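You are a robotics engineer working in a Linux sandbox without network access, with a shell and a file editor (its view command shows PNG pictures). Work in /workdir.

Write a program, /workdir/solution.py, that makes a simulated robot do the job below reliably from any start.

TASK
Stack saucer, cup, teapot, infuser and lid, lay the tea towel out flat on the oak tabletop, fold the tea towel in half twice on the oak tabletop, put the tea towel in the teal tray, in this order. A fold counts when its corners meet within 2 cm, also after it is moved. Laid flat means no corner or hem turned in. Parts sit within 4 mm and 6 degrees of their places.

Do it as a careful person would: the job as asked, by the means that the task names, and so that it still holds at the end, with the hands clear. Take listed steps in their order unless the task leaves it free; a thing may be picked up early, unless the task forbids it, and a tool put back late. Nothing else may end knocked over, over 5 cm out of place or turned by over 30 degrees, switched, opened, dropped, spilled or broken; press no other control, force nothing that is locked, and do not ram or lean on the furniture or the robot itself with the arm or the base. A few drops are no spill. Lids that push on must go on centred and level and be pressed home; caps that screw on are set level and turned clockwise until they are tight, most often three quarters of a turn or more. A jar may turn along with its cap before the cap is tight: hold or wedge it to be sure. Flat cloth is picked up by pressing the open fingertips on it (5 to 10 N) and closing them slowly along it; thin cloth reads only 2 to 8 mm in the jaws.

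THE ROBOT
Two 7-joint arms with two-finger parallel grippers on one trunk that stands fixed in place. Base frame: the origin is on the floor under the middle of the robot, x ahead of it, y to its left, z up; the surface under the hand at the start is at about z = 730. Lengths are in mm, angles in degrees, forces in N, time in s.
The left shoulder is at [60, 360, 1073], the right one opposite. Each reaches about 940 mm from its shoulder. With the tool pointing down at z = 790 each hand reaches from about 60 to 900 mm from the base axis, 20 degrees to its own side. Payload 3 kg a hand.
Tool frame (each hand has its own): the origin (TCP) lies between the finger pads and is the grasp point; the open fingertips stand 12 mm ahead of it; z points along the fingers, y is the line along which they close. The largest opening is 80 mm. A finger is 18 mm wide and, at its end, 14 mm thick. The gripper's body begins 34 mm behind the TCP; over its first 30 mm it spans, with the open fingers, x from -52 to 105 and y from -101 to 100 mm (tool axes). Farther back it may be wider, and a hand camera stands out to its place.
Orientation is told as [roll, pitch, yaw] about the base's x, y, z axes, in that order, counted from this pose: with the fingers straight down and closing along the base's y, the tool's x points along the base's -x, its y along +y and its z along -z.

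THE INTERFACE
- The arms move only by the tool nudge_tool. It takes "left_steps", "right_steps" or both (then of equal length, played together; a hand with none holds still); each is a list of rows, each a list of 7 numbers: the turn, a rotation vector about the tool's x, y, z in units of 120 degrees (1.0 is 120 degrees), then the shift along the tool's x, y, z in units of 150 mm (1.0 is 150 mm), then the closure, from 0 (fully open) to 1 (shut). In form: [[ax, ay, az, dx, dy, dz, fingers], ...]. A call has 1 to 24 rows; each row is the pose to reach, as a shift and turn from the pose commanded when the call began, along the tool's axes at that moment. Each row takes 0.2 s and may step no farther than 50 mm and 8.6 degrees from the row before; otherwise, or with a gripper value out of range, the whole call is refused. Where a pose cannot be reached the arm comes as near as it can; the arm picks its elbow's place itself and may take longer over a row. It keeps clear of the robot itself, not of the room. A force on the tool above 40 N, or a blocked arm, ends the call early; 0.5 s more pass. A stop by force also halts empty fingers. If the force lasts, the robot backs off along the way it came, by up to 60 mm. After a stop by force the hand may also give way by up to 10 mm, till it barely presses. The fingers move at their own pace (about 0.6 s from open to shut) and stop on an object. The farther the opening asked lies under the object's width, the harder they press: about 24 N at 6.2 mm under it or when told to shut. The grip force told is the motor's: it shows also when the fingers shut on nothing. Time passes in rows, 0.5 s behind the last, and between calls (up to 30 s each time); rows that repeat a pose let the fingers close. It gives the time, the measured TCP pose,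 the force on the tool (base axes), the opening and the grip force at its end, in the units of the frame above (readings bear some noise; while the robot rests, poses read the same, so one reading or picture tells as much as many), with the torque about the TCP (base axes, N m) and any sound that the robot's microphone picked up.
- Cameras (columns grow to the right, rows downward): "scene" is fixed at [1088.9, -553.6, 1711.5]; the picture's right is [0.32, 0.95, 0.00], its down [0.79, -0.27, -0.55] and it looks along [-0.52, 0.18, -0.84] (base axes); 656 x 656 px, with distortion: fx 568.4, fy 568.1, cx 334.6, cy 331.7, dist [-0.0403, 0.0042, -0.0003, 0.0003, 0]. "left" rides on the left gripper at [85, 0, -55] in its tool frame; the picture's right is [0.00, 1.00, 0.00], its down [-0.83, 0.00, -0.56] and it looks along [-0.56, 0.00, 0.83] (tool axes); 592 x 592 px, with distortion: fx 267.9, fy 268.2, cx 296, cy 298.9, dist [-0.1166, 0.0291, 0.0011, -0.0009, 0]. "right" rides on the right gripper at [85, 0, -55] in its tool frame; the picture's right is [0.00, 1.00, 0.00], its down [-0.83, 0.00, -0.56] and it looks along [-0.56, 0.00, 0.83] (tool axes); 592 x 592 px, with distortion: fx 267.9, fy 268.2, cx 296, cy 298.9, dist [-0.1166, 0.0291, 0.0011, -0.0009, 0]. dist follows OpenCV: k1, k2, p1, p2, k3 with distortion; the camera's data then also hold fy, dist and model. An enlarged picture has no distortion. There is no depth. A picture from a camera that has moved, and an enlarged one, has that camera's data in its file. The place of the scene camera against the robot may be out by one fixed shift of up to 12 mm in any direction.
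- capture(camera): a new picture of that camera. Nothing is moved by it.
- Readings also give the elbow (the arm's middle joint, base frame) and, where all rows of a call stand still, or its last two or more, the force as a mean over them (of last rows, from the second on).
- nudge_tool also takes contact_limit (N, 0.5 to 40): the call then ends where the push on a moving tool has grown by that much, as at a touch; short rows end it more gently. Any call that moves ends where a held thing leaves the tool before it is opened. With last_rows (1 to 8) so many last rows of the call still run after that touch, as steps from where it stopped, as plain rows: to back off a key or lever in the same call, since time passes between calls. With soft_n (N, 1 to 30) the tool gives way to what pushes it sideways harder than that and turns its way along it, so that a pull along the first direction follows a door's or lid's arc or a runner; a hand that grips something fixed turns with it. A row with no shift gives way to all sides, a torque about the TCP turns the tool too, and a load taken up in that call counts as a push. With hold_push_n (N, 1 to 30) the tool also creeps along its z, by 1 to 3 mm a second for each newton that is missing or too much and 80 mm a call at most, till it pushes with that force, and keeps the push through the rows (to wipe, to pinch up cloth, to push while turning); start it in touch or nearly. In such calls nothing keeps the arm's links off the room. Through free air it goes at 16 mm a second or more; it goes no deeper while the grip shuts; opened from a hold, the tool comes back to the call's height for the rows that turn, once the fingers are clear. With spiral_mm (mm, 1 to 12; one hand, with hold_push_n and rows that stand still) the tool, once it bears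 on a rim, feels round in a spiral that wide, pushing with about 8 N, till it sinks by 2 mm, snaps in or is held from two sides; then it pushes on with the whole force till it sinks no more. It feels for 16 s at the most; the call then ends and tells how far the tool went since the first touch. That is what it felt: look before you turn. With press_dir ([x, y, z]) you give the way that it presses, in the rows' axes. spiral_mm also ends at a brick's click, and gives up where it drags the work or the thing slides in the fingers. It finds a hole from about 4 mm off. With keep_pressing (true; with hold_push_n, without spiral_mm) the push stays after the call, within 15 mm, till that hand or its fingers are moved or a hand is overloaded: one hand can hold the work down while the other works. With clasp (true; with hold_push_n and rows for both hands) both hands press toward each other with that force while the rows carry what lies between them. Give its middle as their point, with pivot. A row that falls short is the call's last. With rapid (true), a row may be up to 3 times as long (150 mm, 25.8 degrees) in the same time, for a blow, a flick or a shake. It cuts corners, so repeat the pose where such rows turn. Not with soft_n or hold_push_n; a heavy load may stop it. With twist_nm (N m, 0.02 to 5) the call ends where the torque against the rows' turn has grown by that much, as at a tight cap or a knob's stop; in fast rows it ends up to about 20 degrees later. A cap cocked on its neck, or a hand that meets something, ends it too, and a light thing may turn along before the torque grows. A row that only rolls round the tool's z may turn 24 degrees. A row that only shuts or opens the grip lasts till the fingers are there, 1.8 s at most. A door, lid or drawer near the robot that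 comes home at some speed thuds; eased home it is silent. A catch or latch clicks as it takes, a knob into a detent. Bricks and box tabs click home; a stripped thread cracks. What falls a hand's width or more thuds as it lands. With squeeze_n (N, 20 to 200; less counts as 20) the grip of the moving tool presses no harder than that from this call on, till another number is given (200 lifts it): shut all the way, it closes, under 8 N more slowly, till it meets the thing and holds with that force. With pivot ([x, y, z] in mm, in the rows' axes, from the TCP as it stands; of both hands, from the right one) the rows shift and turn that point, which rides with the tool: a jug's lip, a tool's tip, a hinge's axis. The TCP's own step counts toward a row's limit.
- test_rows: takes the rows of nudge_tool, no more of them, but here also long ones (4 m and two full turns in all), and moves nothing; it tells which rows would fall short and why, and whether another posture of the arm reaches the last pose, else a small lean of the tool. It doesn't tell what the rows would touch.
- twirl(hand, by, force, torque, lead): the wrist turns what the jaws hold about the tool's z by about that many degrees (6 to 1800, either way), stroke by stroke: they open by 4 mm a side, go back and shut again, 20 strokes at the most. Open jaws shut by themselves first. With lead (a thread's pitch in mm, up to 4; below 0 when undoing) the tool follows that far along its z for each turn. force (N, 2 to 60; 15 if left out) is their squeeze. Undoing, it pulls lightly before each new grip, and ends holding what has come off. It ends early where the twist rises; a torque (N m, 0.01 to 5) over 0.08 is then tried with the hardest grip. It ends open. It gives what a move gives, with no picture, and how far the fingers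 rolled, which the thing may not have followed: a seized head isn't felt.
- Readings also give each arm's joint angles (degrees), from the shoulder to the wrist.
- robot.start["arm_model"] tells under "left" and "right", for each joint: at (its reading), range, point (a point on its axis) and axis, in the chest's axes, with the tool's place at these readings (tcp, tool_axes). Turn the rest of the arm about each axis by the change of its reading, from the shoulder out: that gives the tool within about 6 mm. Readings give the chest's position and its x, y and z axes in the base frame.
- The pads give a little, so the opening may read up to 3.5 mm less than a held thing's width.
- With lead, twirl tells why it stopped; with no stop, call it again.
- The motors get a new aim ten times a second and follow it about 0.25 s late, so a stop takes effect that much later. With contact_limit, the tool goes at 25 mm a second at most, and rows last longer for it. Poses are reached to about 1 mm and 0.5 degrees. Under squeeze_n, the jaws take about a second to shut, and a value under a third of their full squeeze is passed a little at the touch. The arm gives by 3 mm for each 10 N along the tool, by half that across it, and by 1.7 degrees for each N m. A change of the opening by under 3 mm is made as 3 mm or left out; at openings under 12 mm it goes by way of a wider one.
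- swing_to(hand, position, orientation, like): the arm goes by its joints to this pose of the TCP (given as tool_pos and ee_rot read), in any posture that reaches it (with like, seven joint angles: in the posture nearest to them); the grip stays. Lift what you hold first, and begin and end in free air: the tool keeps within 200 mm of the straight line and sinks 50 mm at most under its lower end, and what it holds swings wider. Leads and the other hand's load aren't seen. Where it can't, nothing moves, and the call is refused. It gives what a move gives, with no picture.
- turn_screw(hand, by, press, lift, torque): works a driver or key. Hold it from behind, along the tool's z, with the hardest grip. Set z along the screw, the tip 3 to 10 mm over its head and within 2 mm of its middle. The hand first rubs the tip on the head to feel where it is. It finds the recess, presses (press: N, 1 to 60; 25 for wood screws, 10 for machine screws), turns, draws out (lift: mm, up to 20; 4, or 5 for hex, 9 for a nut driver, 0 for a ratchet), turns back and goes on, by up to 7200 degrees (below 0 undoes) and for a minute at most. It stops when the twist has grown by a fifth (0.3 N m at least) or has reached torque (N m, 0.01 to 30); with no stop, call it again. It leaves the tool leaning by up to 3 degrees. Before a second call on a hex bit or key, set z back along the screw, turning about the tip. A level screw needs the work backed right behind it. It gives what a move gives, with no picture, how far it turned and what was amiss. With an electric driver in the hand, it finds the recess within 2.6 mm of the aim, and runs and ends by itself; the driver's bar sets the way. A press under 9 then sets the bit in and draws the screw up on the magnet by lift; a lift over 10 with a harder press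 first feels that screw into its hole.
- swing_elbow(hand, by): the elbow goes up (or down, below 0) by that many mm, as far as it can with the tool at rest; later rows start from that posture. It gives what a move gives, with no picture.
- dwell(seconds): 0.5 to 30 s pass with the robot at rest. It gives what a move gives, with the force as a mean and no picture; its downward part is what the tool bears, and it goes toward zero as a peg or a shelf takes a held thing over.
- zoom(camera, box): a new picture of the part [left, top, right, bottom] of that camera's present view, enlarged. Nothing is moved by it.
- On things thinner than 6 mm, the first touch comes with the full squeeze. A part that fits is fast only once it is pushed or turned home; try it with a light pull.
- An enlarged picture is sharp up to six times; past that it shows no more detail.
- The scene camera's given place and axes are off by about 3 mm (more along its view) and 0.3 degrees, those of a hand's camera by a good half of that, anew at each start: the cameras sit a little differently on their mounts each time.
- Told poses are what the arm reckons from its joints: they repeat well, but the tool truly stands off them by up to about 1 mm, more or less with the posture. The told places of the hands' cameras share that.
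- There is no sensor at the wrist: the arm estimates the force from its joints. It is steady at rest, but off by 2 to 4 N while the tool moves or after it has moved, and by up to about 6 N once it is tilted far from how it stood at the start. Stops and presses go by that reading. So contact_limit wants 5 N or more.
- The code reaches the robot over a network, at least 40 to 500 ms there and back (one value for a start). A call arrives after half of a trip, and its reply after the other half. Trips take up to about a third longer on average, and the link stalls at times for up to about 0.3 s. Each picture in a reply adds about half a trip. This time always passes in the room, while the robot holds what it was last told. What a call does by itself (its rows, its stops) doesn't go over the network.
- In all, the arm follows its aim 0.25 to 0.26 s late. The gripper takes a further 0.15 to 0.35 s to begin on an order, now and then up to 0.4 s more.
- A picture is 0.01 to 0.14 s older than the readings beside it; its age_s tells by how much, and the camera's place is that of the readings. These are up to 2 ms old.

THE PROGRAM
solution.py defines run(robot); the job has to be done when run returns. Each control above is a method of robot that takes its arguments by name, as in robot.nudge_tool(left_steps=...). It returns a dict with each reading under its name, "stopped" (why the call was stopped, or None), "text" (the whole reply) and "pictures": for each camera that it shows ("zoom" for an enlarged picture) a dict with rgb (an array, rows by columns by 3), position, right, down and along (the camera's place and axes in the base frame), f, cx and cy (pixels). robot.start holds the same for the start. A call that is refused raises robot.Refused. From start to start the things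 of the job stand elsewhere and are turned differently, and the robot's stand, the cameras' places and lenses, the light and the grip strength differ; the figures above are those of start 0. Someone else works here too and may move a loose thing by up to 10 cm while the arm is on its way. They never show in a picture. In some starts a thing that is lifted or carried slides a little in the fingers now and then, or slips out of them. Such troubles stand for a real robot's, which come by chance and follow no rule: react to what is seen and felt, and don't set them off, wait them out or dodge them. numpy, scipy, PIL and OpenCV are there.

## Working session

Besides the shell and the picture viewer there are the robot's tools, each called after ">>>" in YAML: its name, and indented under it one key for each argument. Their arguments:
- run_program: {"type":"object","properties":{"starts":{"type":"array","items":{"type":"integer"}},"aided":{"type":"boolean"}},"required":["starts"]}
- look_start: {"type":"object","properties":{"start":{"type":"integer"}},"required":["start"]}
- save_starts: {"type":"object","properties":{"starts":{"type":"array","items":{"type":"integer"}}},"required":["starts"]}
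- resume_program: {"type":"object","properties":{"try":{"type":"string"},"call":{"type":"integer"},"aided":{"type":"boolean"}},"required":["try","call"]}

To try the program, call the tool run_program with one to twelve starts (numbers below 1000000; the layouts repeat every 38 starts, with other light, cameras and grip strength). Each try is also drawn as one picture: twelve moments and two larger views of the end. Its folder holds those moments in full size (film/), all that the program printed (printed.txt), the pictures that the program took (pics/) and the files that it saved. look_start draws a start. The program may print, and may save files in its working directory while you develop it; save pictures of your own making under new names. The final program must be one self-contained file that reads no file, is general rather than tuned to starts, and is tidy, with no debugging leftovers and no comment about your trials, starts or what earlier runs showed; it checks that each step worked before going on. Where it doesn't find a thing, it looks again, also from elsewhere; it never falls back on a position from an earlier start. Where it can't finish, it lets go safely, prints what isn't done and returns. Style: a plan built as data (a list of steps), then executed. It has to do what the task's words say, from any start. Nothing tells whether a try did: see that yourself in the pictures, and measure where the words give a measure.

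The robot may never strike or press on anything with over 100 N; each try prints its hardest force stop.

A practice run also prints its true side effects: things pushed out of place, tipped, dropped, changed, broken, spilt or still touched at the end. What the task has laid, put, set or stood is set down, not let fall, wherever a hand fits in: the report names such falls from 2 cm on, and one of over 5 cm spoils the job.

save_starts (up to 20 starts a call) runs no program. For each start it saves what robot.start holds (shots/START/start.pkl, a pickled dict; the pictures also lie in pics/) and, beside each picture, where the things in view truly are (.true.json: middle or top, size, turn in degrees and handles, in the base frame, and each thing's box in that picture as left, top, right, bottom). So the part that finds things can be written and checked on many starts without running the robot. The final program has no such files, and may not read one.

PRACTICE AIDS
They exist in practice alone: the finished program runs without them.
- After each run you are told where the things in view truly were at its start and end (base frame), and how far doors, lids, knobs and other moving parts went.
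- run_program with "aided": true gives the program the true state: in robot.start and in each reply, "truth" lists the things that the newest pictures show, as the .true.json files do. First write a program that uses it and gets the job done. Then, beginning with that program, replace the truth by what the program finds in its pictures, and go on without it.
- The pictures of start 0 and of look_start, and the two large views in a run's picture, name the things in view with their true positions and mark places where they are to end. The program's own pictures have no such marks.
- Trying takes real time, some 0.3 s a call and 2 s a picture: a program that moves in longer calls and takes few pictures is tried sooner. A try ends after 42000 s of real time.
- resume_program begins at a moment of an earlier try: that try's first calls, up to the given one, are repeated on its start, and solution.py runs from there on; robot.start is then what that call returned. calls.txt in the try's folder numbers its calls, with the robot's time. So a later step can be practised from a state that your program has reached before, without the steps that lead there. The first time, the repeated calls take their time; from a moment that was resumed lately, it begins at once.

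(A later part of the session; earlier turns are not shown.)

>>> run_program:
  starts: [494,499,495,497,510,521,522,528,504,507,517,514]
  aided: true

```text
start 494: the program ran to its end; ended at 416 s after 229 calls; force stops 0; side effects: none; picture: runs/063_start494/film.png
truly, at the start (base frame, mm): blue-rimmed saucer middle [385.0, -170.0, 741.0], turned -90.0 degrees; wide teacup middle [520.0, -170.0, 759.0], turned 90.0 degrees; little teapot middle [608.0, -93.0, 770.0], turned -90.0 degrees; tea infuser middle [455.0, -47.0, 758.0], turned -90.0 degrees; teapot lid middle [368.0, -47.0, 748.0], turned -90.0 degrees; tea towel middle [549.0, -422.0, 750.0], its own corners [[488.0, -400.0, 737.0], [448.0, -464.0, 731.0], [528.0, -448.0, 758.0], [670.0, -305.0, 731.0]], 26% lying open; oak tabletop top [561.0, -400.0, 730.0], turned -90.0 degrees; basket top [493.0, -701.0, 734.0], turned -92.0 degrees; wooden tea tray middle [490.0, -122.0, 737.0], turned -90.0 degrees; teal tray middle [493.0, -701.0, 747.0], turned -92.0 degrees
truly, at the end (base frame, mm): blue-rimmed saucer middle [385.0, -170.0, 741.0], turned -90.0 degrees; wide teacup middle [520.0, -170.0, 759.0], turned 90.0 degrees; little teapot middle [608.0, -93.0, 770.0], turned -90.0 degrees; tea infuser middle [455.0, -47.0, 758.0], turned -90.0 degrees; teapot lid middle [368.0, -47.0, 748.0], turned -90.0 degrees; tea towel middle [475.0, -441.0, 733.0], its own corners [[301.0, -591.0, 731.0], [265.0, -323.0, 729.0], [573.0, -401.0, 731.0], [694.0, -544.0, 731.0]], 87% lying open; oak tabletop top [561.0, -400.0, 730.0], turned -90.0 degrees; basket top [493.0, -701.0, 734.0], turned -92.0 degrees; teal tray middle [493.0, -701.0, 747.0], turned -92.0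 degrees
truly, parts that move: coffee mill drawer slides from 0 (shut) to 70 (open) mm: -0 at the start, -0 to -0 on the way, -0 at the end; pepper mill crank turns from 0 (shut) to 360 (open) degrees: 0 at the start, 0 to 0 on the way, 0 at the end
Not done: lay the tea towel out flat
Not done: fold the tea towel in half
Not done: fold the tea towel in half again
Not done: put the tea towel in the teal tray

start 499: the program ran to its end; ended at 303 s after 223 calls; force stops 0; side effects: none; picture: runs/063_start499/film.png
truly, at the start (base frame, mm): blue-rimmed saucer middle [435.0, -170.0, 741.0], turned -90.0 degrees; wide teacup middle [570.0, -170.0, 759.0], turned 90.0 degrees; little teapot middle [658.0, -93.0, 770.0], turned -90.0 degrees; tea infuser middle [505.0, -47.0, 758.0], turned -90.0 degrees; teapot lid middle [418.0, -47.0, 748.0], turned -90.0 degrees; tea towel middle [579.0, -414.0, 753.0], its own corners [[542.0, -364.0, 732.0], [471.0, -417.0, 731.0], [526.0, -453.0, 768.0], [708.0, -379.0, 749.0]], 22% lying open; oak tabletop top [611.0, -400.0, 730.0], turned -90.0 degrees; basket top [543.0, -700.0, 734.0], turned -89.0 degrees; wooden tea tray middle [540.0, -122.0, 737.0], turned -90.0 degrees; teal tray middle [543.0, -700.0, 747.0], turned -89.0 degrees
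truly, at the end (base frame, mm): blue-rimmed saucer middle [435.0, -170.0, 741.0], turned -90.0 degrees; wide teacup middle [570.0, -170.0, 759.0], turned 90.0 degrees; little teapot middle [658.0, -93.0, 770.0], turned -90.0 degrees; tea infuser middle [505.0, -46.0, 758.0], turned -90.0 degrees; teapot lid middle [418.0, -47.0, 748.0], turned -90.0 degrees; tea towel middle [549.0, -416.0, 745.0], its own corners [[635.0, -423.0, 748.0], [400.0, -437.0, 731.0], [650.0, -367.0, 731.0], [587.0, -429.0, 747.0]], 27% lying open; oak tabletop top [611.0, -400.0, 730.0], turned -90.0 degrees; basket top [543.0, -700.0, 734.0], turned -89.0 degrees; teal tray middle [543.0, -700.0, 747.0], turned -89.0 degrees
truly, parts that move: coffee mill drawer slides from 0 (shut) to 70 (open) mm: -0 at the start, -0 to -0 on the way, -0 at the end; pepper mill crank turns from 0 (shut) to 360 (open) degrees: 0 at the start, 0 to 0 on the way, 0 at the end
Not done: lay the tea towel out flat
Not done: fold the tea towel in half
Not done: fold the tea towel in half again
Not done: put the tea towel in the teal tray

start 495: the program ran to its end; ended at 404 s after 208 calls; force stops 0; side effects: none; picture: runs/063_start495/film.png
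truly, at the start (base frame, mm): blue-rimmed saucer middle [531.0, 170.0, 741.0], turned -88.0 degrees; wide teacup middle [665.0, 174.0, 759.0], turned 92.0 degrees; little teapot middle [751.0, 253.0, 770.0], turned -88.0 degrees; tea infuser middle [597.0, 295.0, 758.0], turned -88.0 degrees; teapot lid middle [510.0, 292.0, 748.0], turned -88.0 degrees; tea towel middle [680.0, -69.0, 749.0], its own corners [[616.0, -49.0, 731.0], [600.0, -128.0, 740.0], [612.0, -90.0, 790.0], [763.0, 44.0, 731.0]], 27% lying open; oak tabletop top [711.0, -50.0, 730.0], turned -90.0 degrees; basket top [643.0, -353.0, 734.0], turned -91.0 degrees; wooden tea tray middle [634.0, 221.0, 737.0], turned -88.0 degrees; teal tray middle [643.0, -353.0, 747.0], turned -91.0 degrees
truly, at the end (base frame, mm): blue-rimmed saucer middle [531.0, 170.0, 741.0], turned -88.0 degrees; wide teacup middle [665.0, 174.0, 759.0], turned 92.0 degrees; little teapot middle [751.0, 253.0, 770.0], turned -88.0 degrees; tea infuser middle [597.0, 295.0, 758.0], turned -88.0 degrees; teapot lid middle [510.0, 292.0, 748.0], turned -88.0 degrees; tea towel middle [638.0, -371.0, 739.0], its own corners [[537.0, -317.0, 735.0], [544.0, -320.0, 740.0], [544.0, -309.0, 736.0], [543.0, -311.0, 735.0]], 26% lying open; oak tabletop top [711.0, -50.0, 730.0], turned -90.0 degrees; basket top [643.0, -353.0, 734.0], turned -91.0 degrees
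truly, parts that move: coffee mill drawer slides from 0 (shut) to 70 (open) mm: -0 at the start, -0 to -0 on the way, -0 at the end

start 497: the program ran to its end; ended at 276 s after 160 calls; force stops 0; side effects: none; picture: runs/063_start497/film.png
truly, at the start (base frame, mm): blue-rimmed saucer middle [435.0, 180.0, 741.0], turned -90.0 degrees; wide teacup middle [570.0, 180.0, 759.0], turned 90.0 degrees; little teapot middle [658.0, 257.0, 770.0], turned -90.0 degrees; tea infuser middle [505.0, 303.0, 758.0], turned -90.0 degrees; teapot lid middle [418.0, 303.0, 748.0], turned -90.0 degrees; tea towel middle [617.0, -49.0, 748.0], its own corners [[552.0, -31.0, 731.0], [529.0, -118.0, 742.0], [539.0, -50.0, 770.0], [708.0, 47.0, 731.0]], 29% lying open; oak tabletop top [611.0, -50.0, 730.0], turned -90.0 degrees; basket top [537.0, -345.0, 734.0], turned -93.0 degrees; wooden tea tray middle [540.0, 228.0, 737.0], turned -90.0 degrees; teal tray middle [537.0, -345.0, 747.0], turned -93.0 degrees
truly, at the end (base frame, mm): blue-rimmed saucer middle [435.0, 180.0, 741.0], turned -90.0 degrees; wide teacup middle [570.0, 180.0, 759.0], turned 90.0 degrees; little teapot middle [658.0, 257.0, 770.0], turned -90.0 degrees; tea infuser middle [505.0, 303.0, 758.0], turned -90.0 degrees; teapot lid middle [418.0, 303.0, 748.0], turned -90.0 degrees; tea towel middle [529.0, -94.0, 731.0], its own corners [[721.0, 37.0, 731.0], [727.0, -231.0, 731.0], [332.0, -231.0, 731.0], [327.0, 42.0, 731.0]], 99% lying open; oak tabletop top [611.0, -50.0, 730.0], turned -90.0 degrees; basket top [537.0, -345.0, 734.0], turned -93.0 degrees
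truly, parts that move: coffee mill drawer slides from 0 (shut) to 70 (open) mm: -0 at the start, -0 to -0 on the way, -0 at the end
Not done: lay the tea towel out flat
Not done: fold the tea towel in half
Not done: fold the tea towel in half again
Not done: put the tea towel in the teal tray

start 510: the program ran to its end; ended at 238 s after 116 calls; force stops 0; side effects: none; picture: runs/063_start510/film.png
truly, at the start (base frame, mm): blue-rimmed saucer middle [433.0, 173.0, 741.0], turned -89.0 degrees; wide teacup middle [568.0, 176.0, 759.0], turned 91.0 degrees; little teapot middle [655.0, 254.0, 770.0], turned -89.0 degrees; tea infuser middle [501.0, 297.0, 758.0], turned -89.0 degrees; teapot lid middle [414.0, 296.0, 748.0], turned -89.0 degrees; tea towel middle [540.0, -55.0, 748.0], its own corners [[500.0, -52.0, 731.0], [454.0, -126.0, 738.0], [534.0, -114.0, 786.0], [596.0, 95.0, 744.0]], 25% lying open; oak tabletop top [611.0, -50.0, 730.0], turned -90.0 degrees; basket top [519.0, -351.0, 734.0], turned -90.0 degrees; wooden tea tray middle [537.0, 223.0, 737.0], turned -89.0 degrees; teal tray middle [519.0, -351.0, 747.0], turned -90.0 degrees
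truly, at the end (base frame, mm): blue-rimmed saucer middle [433.0, 173.0, 741.0], turned -89.0 degrees; wide teacup middle [568.0, 176.0, 759.0], turned 91.0 degrees; little teapot middle [655.0, 254.0, 770.0], turned -89.0 degrees; tea infuser middle [501.0, 297.0, 758.0], turned -89.0 degrees; teapot lid middle [414.0, 296.0, 748.0], turned -89.0 degrees; tea towel middle [580.0, -15.0, 748.0], its own corners [[588.0, -105.0, 732.0], [674.0, 7.0, 745.0], [622.0, -120.0, 740.0], [427.0, -53.0, 731.0]], 27% lying open; oak tabletop top [611.0, -50.0, 730.0], turned -90.0 degrees; basket top [519.0, -351.0, 734.0], turned -90.0 degrees
truly, parts that move: coffee mill drawer slides from 0 (shut) to 70 (open) mm: -0 at the start, -0 to -0 on the way, -0 at the end; coffee mill crank turns from 0 (shut) to 360 (open) degrees: -0 at the start, -0 to -0 on the way, -0 at the end
Not done: lay the tea towel out flat
Not done: fold the tea towel in half
Not done: fold the tea towel in half again
Not done: put the tea towel in the teal tray

start 521: the program ran to its end; ended at 308 s after 190 calls; force stops 0; side effects: none; picture: runs/063_start521/film.png
truly, at the start (base frame, mm): blue-rimmed saucer middle [335.0, 180.0, 741.0], turned -90.0 degrees; wide teacup middle [470.0, 180.0, 759.0], turned 90.0 degrees; little teapot middle [558.0, 257.0, 770.0], turned -90.0 degrees; tea infuser middle [405.0, 303.0, 758.0], turned -90.0 degrees; teapot lid middle [318.0, 303.0, 748.0], turned -90.0 degrees; tea towel middle [477.0, -72.0, 749.0], its own corners [[406.0, -37.0, 731.0], [362.0, -98.0, 731.0], [437.0, -107.0, 774.0], [536.0, 9.0, 752.0]], 23% lying open; oak tabletop top [511.0, -50.0, 730.0], turned -90.0 degrees; basket top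 [438.0, -351.0, 734.0], turned -89.0 degrees; wooden tea tray middle [440.0, 228.0, 737.0], turned -90.0 degrees; teal tray middle [438.0, -351.0, 747.0], turned -89.0 degrees
truly, at the end (base frame, mm): blue-rimmed saucer middle [335.0, 180.0, 741.0], turned -90.0 degrees; wide teacup middle [470.0, 180.0, 759.0], turned 90.0 degrees; little teapot middle [558.0, 257.0, 770.0], turned -90.0 degrees; tea infuser middle [405.0, 303.0, 758.0], turned -90.0 degrees; teapot lid middle [318.0, 303.0, 748.0], turned -90.0 degrees; tea towel middle [439.0, -40.0, 743.0], its own corners [[484.0, -100.0, 749.0], [382.0, -107.0, 765.0], [515.0, -83.0, 731.0], [465.0, -40.0, 731.0]], 28% lying open; oak tabletop top [511.0, -50.0, 730.0], turned -90.0 degrees; basket top [438.0, -351.0, 734.0], turned -89.0 degrees
truly, parts that move: coffee mill drawer slides from 0 (shut) to 70 (open) mm: -0 at the start, -0 to -0 on the way, -0 at the end
Not done: lay the tea towel out flat
Not done: fold the tea towel in half
Not done: fold the tea towel in half again
Not done: put the tea towel in the teal tray

start 522: the program ran to its end; ended at 354 s after 193 calls; force stops 0; side effects: none; picture: runs/063_start522/film.png
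truly, at the start (base frame, mm): blue-rimmed saucer middle [485.0, 230.0, 741.0], turned -90.0 degrees; wide teacup middle [620.0, 230.0, 759.0], turned 90.0 degrees; little teapot middle [708.0, 307.0, 770.0], turned -90.0 degrees; tea infuser middle [555.0, 353.0, 758.0], turned -90.0 degrees; teapot lid middle [468.0, 353.0, 748.0], turned -90.0 degrees; tea towel middle [666.0, -2.0, 752.0], its own corners [[624.0, 51.0, 731.0], [555.0, 3.0, 731.0], [614.0, -32.0, 779.0], [800.0, -8.0, 769.0]], 21% lying open; oak tabletop top [661.0, 0.0, 730.0], turned -90.0 degrees; basket top [580.0, -306.0, 734.0], turned -93.0 degrees; teal tray middle [580.0, -306.0, 747.0], turned -93.0 degrees; wooden tea tray middle [590.0, 278.0, 737.0], turned -90.0 degrees
truly, at the end (base frame, mm): blue-rimmed saucer middle [485.0, 230.0, 741.0], turned -90.0 degrees; wide teacup middle [620.0, 230.0, 759.0], turned 90.0 degrees; little teapot middle [708.0, 307.0, 770.0], turned -90.0 degrees; tea infuser middle [555.0, 353.0, 758.0], turned -90.0 degrees; teapot lid middle [468.0, 353.0, 748.0], turned -90.0 degrees; tea towel middle [630.0, -20.0, 748.0], its own corners [[599.0, -64.0, 737.0], [743.0, -7.0, 763.0], [572.0, 19.0, 731.0], [484.0, -18.0, 731.0]], 26% lying open; basket top [580.0, -306.0, 734.0], turned -93.0 degrees
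truly, parts that move: coffee mill drawer slides from 0 (shut) to 70 (open) mm: -0 at the start, -0 to -0 on the way, -0 at the end
Not done: lay the tea towel out flat
Not done: fold the tea towel in half
Not done: fold the tea towel in half again
Not done: put the tea towel in the teal tray

start 528: the program ran to its end; ended at 446 s after 244 calls; force stops 0; side effects: none; picture: runs/063_start528/film.png
truly, at the start (base frame, mm): blue-rimmed saucer middle [357.0, 100.0, 741.0], turned -42.0 degrees; wide teacup middle [447.0, 201.0, 759.0], turned 138.0 degrees; little teapot middle [448.0, 317.0, 770.0], turned -42.0 degrees; tea infuser middle [312.0, 234.0, 758.0], turned -42.0 degrees; teapot lid middle [254.0, 169.0, 748.0], turned -42.0 degrees; tea towel middle [662.0, 79.0, 749.0], its own corners [[636.0, 40.0, 735.0], [633.0, -30.0, 732.0], [700.0, 31.0, 763.0], [671.0, 250.0, 732.0]], 23% lying open; oak tabletop top [644.0, 78.0, 730.0], turned -45.0 degrees; basket top [787.0, -205.0, 734.0], turned -41.0 degrees; teal tray middle [787.0, -205.0, 747.0], turned -41.0 degrees; wooden tea tray middle [391.0, 210.0, 737.0], turned -42.0 degrees; coffee mill middle [757.0, 573.0, 982.0], turned 45.0 degrees; pepper mill middle [559.0, 714.0, 960.0], turned 45.0 degrees; coffee mill drawer middle [776.0, 554.0, 944.0], slid to -0.0 (shut 0.0, open 70.0)
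truly, at the end (base frame, mm): blue-rimmed saucer middle [357.0, 100.0, 741.0], turned -42.0 degrees; wide teacup middle [447.0, 201.0, 759.0], turned 138.0 degrees; little teapot middle [448.0, 317.0, 770.0], turned -42.0 degrees; tea infuser middle [312.0, 234.0, 758.0], turned -42.0 degrees; teapot lid middle [254.0, 169.0, 748.0], turned -42.0 degrees; tea towel middle [561.0, -70.0, 732.0], its own corners [[531.0, 89.0, 742.0], [726.0, -96.0, 732.0], [717.0, -88.0, 731.0], [525.0, 89.0, 737.0]], 50% lying open; oak tabletop top [644.0, 78.0, 730.0], turned -45.0 degrees; basket top [787.0, -205.0, 734.0], turned -41.0 degrees; pepper mill middle [559.0, 714.0, 960.0], turned 45.0 degrees
truly, parts that move: coffee mill drawer slides from 0 (shut) to 70 (open) mm: -0 at the start, -0 to -0 on the way, -0 at the end
Not done: lay the tea towel out flat
Not done: fold the tea towel in half
Not done: fold the tea towel in half again
Not done: put the tea towel in the teal tray

start 504: the program ran to its end; ended at 269 s after 159 calls; force stops 0; side effects: none; picture: runs/063_start504/film.png
truly, at the start (base frame, mm): blue-rimmed saucer middle [357.0, 187.0, 741.0], turned -45.0 degrees; wide teacup middle [452.0, 283.0, 759.0], turned 135.0 degrees; little teapot middle [461.0, 399.0, 770.0], turned -45.0 degrees; tea infuser middle [320.0, 324.0, 758.0], turned -45.0 degrees; teapot lid middle [258.0, 262.0, 748.0], turned -45.0 degrees; tea towel middle [641.0, 135.0, 752.0], its own corners [[585.0, 94.0, 731.0], [625.0, 25.0, 737.0], [662.0, 91.0, 767.0], [613.0, 272.0, 731.0]], 21% lying open; oak tabletop top [644.0, 149.0, 730.0], turned -45.0 degrees; basket top [824.0, -87.0, 734.0], turned -44.0 degrees; wooden tea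 tray middle [397.0, 296.0, 737.0], turned -45.0 degrees; pepper mill middle [559.0, 785.0, 960.0], turned 45.0 degrees; coffee mill middle [757.0, 643.0, 982.0], turned 45.0 degrees; coffee mill drawer middle [776.0, 624.0, 944.0], slid to -0.0 (shut 0.0, open 70.0); pepper mill crank middle [583.0, 810.0, 1044.0], turned to 0.0 degrees (shut 0.0, open 360.0); teal tray middle [824.0, -87.0, 747.0], turned -44.0 degrees; coffee mill crank middle [797.0, 684.0, 1088.0], turned to -0.0 degrees (shut 0.0, open 360.0)
truly, at the end (base frame, mm): blue-rimmed saucer middle [357.0, 187.0, 741.0], turned -45.0 degrees; wide teacup middle [452.0, 283.0, 759.0], turned 135.0 degrees; little teapot middle [461.0, 399.0, 770.0], turned -45.0 degrees; tea infuser middle [320.0, 324.0, 758.0], turned -45.0 degrees; teapot lid middle [258.0, 262.0, 748.0], turned -45.0 degrees; tea towel middle [612.0, 73.0, 745.0], its own corners [[591.0, 113.0, 751.0], [531.0, -56.0, 743.0], [690.0, 141.0, 731.0], [613.0, 60.0, 731.0]], 25% lying open; oak tabletop top [644.0, 149.0, 730.0], turned -45.0 degrees; basket top [824.0, -86.0, 734.0], turned -44.0 degrees; pepper mill middle [559.0, 785.0, 960.0], turned 45.0 degrees; pepper mill crank middle [583.0, 810.0, 1044.0], turned to 0.0 degrees (shut 0.0, open 360.0)
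truly, parts that move: coffee mill drawer slides from 0 (shut) to 70 (open) mm: -0 at the start, -0 to -0 on the way, -0 at the end; pepper mill crank turns from 0 (shut) to 360 (open) degrees: 0 at the start, 0 to 0 on the way, 0 at the end; coffee mill crank turns from 0 (shut) to 360 (open) degrees: -0 at the start, -0 to -0 on the way, -0 at the end
Not done: lay the tea towel out flat
Not done: fold the tea towel in half
Not done: fold the tea towel in half again
Not done: put the tea towel in the teal tray

start 507: the program ran to its end; ended at 356 s after 214 calls; force stops 0; side effects: none; picture: runs/063_start507/film.png
truly, at the start (base frame, mm): blue-rimmed saucer middle [395.0, 85.0, 741.0], turned -47.0 degrees; wide teacup middle [493.0, 178.0, 759.0], turned 133.0 degrees; little teapot middle [504.0, 293.0, 770.0], turned -47.0 degrees; tea infuser middle [361.0, 222.0, 758.0], turned -47.0 degrees; teapot lid middle [298.0, 162.0, 748.0], turned -47.0 degrees; tea towel middle [634.0, -14.0, 753.0], its own corners [[576.0, -29.0, 733.0], [574.0, -109.0, 735.0], [661.0, -44.0, 778.0], [636.0, 133.0, 731.0]], 25% lying open; oak tabletop top [680.0, 43.0, 730.0], turned -45.0 degrees; basket top [823.0, -226.0, 734.0], turned -43.0 degrees; wooden tea tray middle [438.0, 192.0, 737.0], turned -47.0 degrees; teal tray middle [823.0, -226.0, 747.0], turned -43.0 degrees; coffee mill middle [792.0, 537.0, 982.0], turned 45.0 degrees; coffee mill drawer middle [811.0, 518.0, 944.0], slid to -0.0 (shut 0.0, open 70.0)
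truly, at the end (base frame, mm): blue-rimmed saucer middle [395.0, 85.0, 741.0], turned -47.0 degrees; wide teacup middle [493.0, 178.0, 759.0], turned 133.0 degrees; little teapot middle [504.0, 293.0, 770.0], turned -47.0 degrees; tea infuser middle [361.0, 222.0, 758.0], turned -47.0 degrees; teapot lid middle [298.0, 162.0, 748.0], turned -47.0 degrees; tea towel middle [651.0, -38.0, 732.0], its own corners [[681.0, 178.0, 733.0], [885.0, 0.0, 731.0], [595.0, -268.0, 731.0], [453.0, -116.0, 733.0]], 88% lying open; oak tabletop top [680.0, 43.0, 730.0], turned -45.0 degrees; basket top [823.0, -226.0, 734.0], turned -43.0 degrees
truly, parts that move: coffee mill drawer slides from 0 (shut) to 70 (open) mm: -0 at the start, -0 to -0 on the way, -0 at the end
Not done: lay the tea towel out flat
Not done: fold the tea towel in half
Not done: fold the tea towel in half again
Not done: put the tea towel in the teal tray

start 517: the program ran to its end; ended at 535 s after 274 calls; force stops 0; side effects: none; picture: runs/063_start517/film.png
truly, at the start (base frame, mm): blue-rimmed saucer middle [392.0, 81.0, 741.0], turned -45.0 degrees; wide teacup middle [488.0, 177.0, 759.0], turned 135.0 degrees; little teapot middle [496.0, 293.0, 770.0], turned -45.0 degrees; tea infuser middle [355.0, 218.0, 758.0], turned -45.0 degrees; teapot lid middle [293.0, 156.0, 748.0], turned -45.0 degrees; tea towel middle [600.0, -59.0, 747.0], its own corners [[551.0, -80.0, 731.0], [587.0, -167.0, 753.0], [546.0, -106.0, 766.0], [622.0, 104.0, 731.0]], 30% lying open; oak tabletop top [680.0, 43.0, 730.0], turned -45.0 degrees; basket top [839.0, -238.0, 734.0], turned -45.0 degrees; coffee mill middle [792.0, 537.0, 982.0], turned 45.0 degrees; coffee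 mill drawer middle [811.0, 518.0, 944.0], slid to -0.0 (shut 0.0, open 70.0); pepper mill middle [594.0, 679.0, 960.0], turned 45.0 degrees; wooden tea tray middle [433.0, 190.0, 737.0], turned -45.0 degrees; pepper mill crank middle [619.0, 704.0, 1044.0], turned to 0.0 degrees (shut 0.0, open 360.0); coffee mill crank middle [833.0, 578.0, 1088.0], turned to -0.0 degrees (shut 0.0, open 360.0)
truly, at the end (base frame, mm): blue-rimmed saucer middle [392.0, 81.0, 741.0], turned -45.0 degrees; wide teacup middle [488.0, 177.0, 759.0], turned 135.0 degrees; little teapot middle [496.0, 293.0, 770.0], turned -45.0 degrees; tea infuser middle [355.0, 218.0, 758.0], turned -45.0 degrees; teapot lid middle [293.0, 156.0, 748.0], turned -45.0 degrees; tea towel middle [631.0, -123.0, 734.0], its own corners [[668.0, -18.0, 731.0], [667.0, -11.0, 735.0], [665.0, -9.0, 733.0], [658.0, -17.0, 732.0]], 27% lying open; oak tabletop top [680.0, 43.0, 730.0], turned -45.0 degrees; basket top [839.0, -238.0, 734.0], turned -45.0 degrees; pepper mill middle [594.0, 679.0, 960.0], turned 45.0 degrees; pepper mill crank middle [619.0, 704.0, 1044.0], turned to 0.0 degrees (shut 0.0, open 360.0)
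truly, parts that move: coffee mill drawer slides from 0 (shut) to 70 (open) mm: -0 at the start, -0 to -0 on the way, -0 at the end; pepper mill crank turns from 0 (shut) to 360 (open) degrees: 0 at the start, 0 to 0 on the way, 0 at the end; coffee mill crank turns from 0 (shut) to 360 (open) degrees: -0 at the start, -0 to -0 on the way, -0 at the end
Not done: put the tea towel in the teal tray

start 514: the program ran to its end; ended at 288 s after 184 calls; force stops 0; side effects: none; picture: runs/063_start514/film.png
truly, at the start (base frame, mm): blue-rimmed saucer middle [388.0, 150.0, 741.0], turned -46.0 degrees; wide teacup middle [485.0, 243.0, 759.0], turned 134.0 degrees; little teapot middle [496.0, 359.0, 770.0], turned -46.0 degrees; tea infuser middle [353.0, 287.0, 758.0], turned -46.0 degrees; teapot lid middle [291.0, 227.0, 748.0], turned -46.0 degrees; tea towel middle [666.0, 84.0, 747.0], its own corners [[601.0, 50.0, 731.0], [628.0, -24.0, 732.0], [547.0, 74.0, 731.0], [683.0, 233.0, 731.0]], 32% lying open; oak tabletop top [680.0, 114.0, 730.0], turned -45.0 degrees; basket top [836.0, -144.0, 734.0], turned -48.0 degrees; teal tray middle [836.0, -144.0, 747.0], turned -48.0 degrees; coffee mill middle [792.0, 608.0, 982.0], turned 45.0 degrees; coffee mill drawer middle [811.0, 589.0, 944.0], slid to -0.0 (shut 0.0, open 70.0); wooden tea tray middle [431.0, 257.0, 737.0], turned -46.0 degrees; pepper mill middle [594.0, 750.0, 960.0], turned 45.0 degrees; pepper mill crank middle [619.0, 774.0, 1044.0], turned to 0.0 degrees (shut 0.0, open 360.0); coffee mill crank middle [833.0, 649.0, 1088.0], turned to -0.0 degrees (shut 0.0, open 360.0)
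truly, at the end (base frame, mm): blue-rimmed saucer middle [388.0, 150.0, 741.0], turned -46.0 degrees; wide teacup middle [485.0, 243.0, 759.0], turned 134.0 degrees; little teapot middle [496.0, 359.0, 770.0], turned -46.0 degrees; tea infuser middle [353.0, 287.0, 758.0], turned -46.0 degrees; teapot lid middle [291.0, 227.0, 748.0], turned -46.0 degrees; tea towel middle [651.0, 93.0, 746.0], its own corners [[627.0, 87.0, 742.0], [597.0, -34.0, 731.0], [712.0, 104.0, 731.0], [690.0, 195.0, 734.0]], 29% lying open; oak tabletop top [680.0, 114.0, 730.0], turned -45.0 degrees; basket top [836.0, -144.0, 734.0], turned -48.0 degrees; pepper mill middle [594.0, 750.0, 960.0], turned 45.0 degrees; pepper mill crank middle [619.0, 774.0, 1044.0], turned to 0.0 degrees (shut 0.0, open 360.0)
truly, parts that move: coffee mill drawer slides from 0 (shut) to 70 (open) mm: -0 at the start, -0 to -0 on the way, -0 at the end; pepper mill crank turns from 0 (shut) to 360 (open) degrees: 0 at the start, 0 to 0 on the way, 0 at the end; coffee mill crank turns from 0 (shut) to 360 (open) degrees: -0 at the start, -0 to -0 on the way, -0 at the end
Not done: lay the tea towel out flat
Not done: fold the tea towel in half
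Not done: fold the tea towel in half again
Not done: put the tea towel in the teal tray
```

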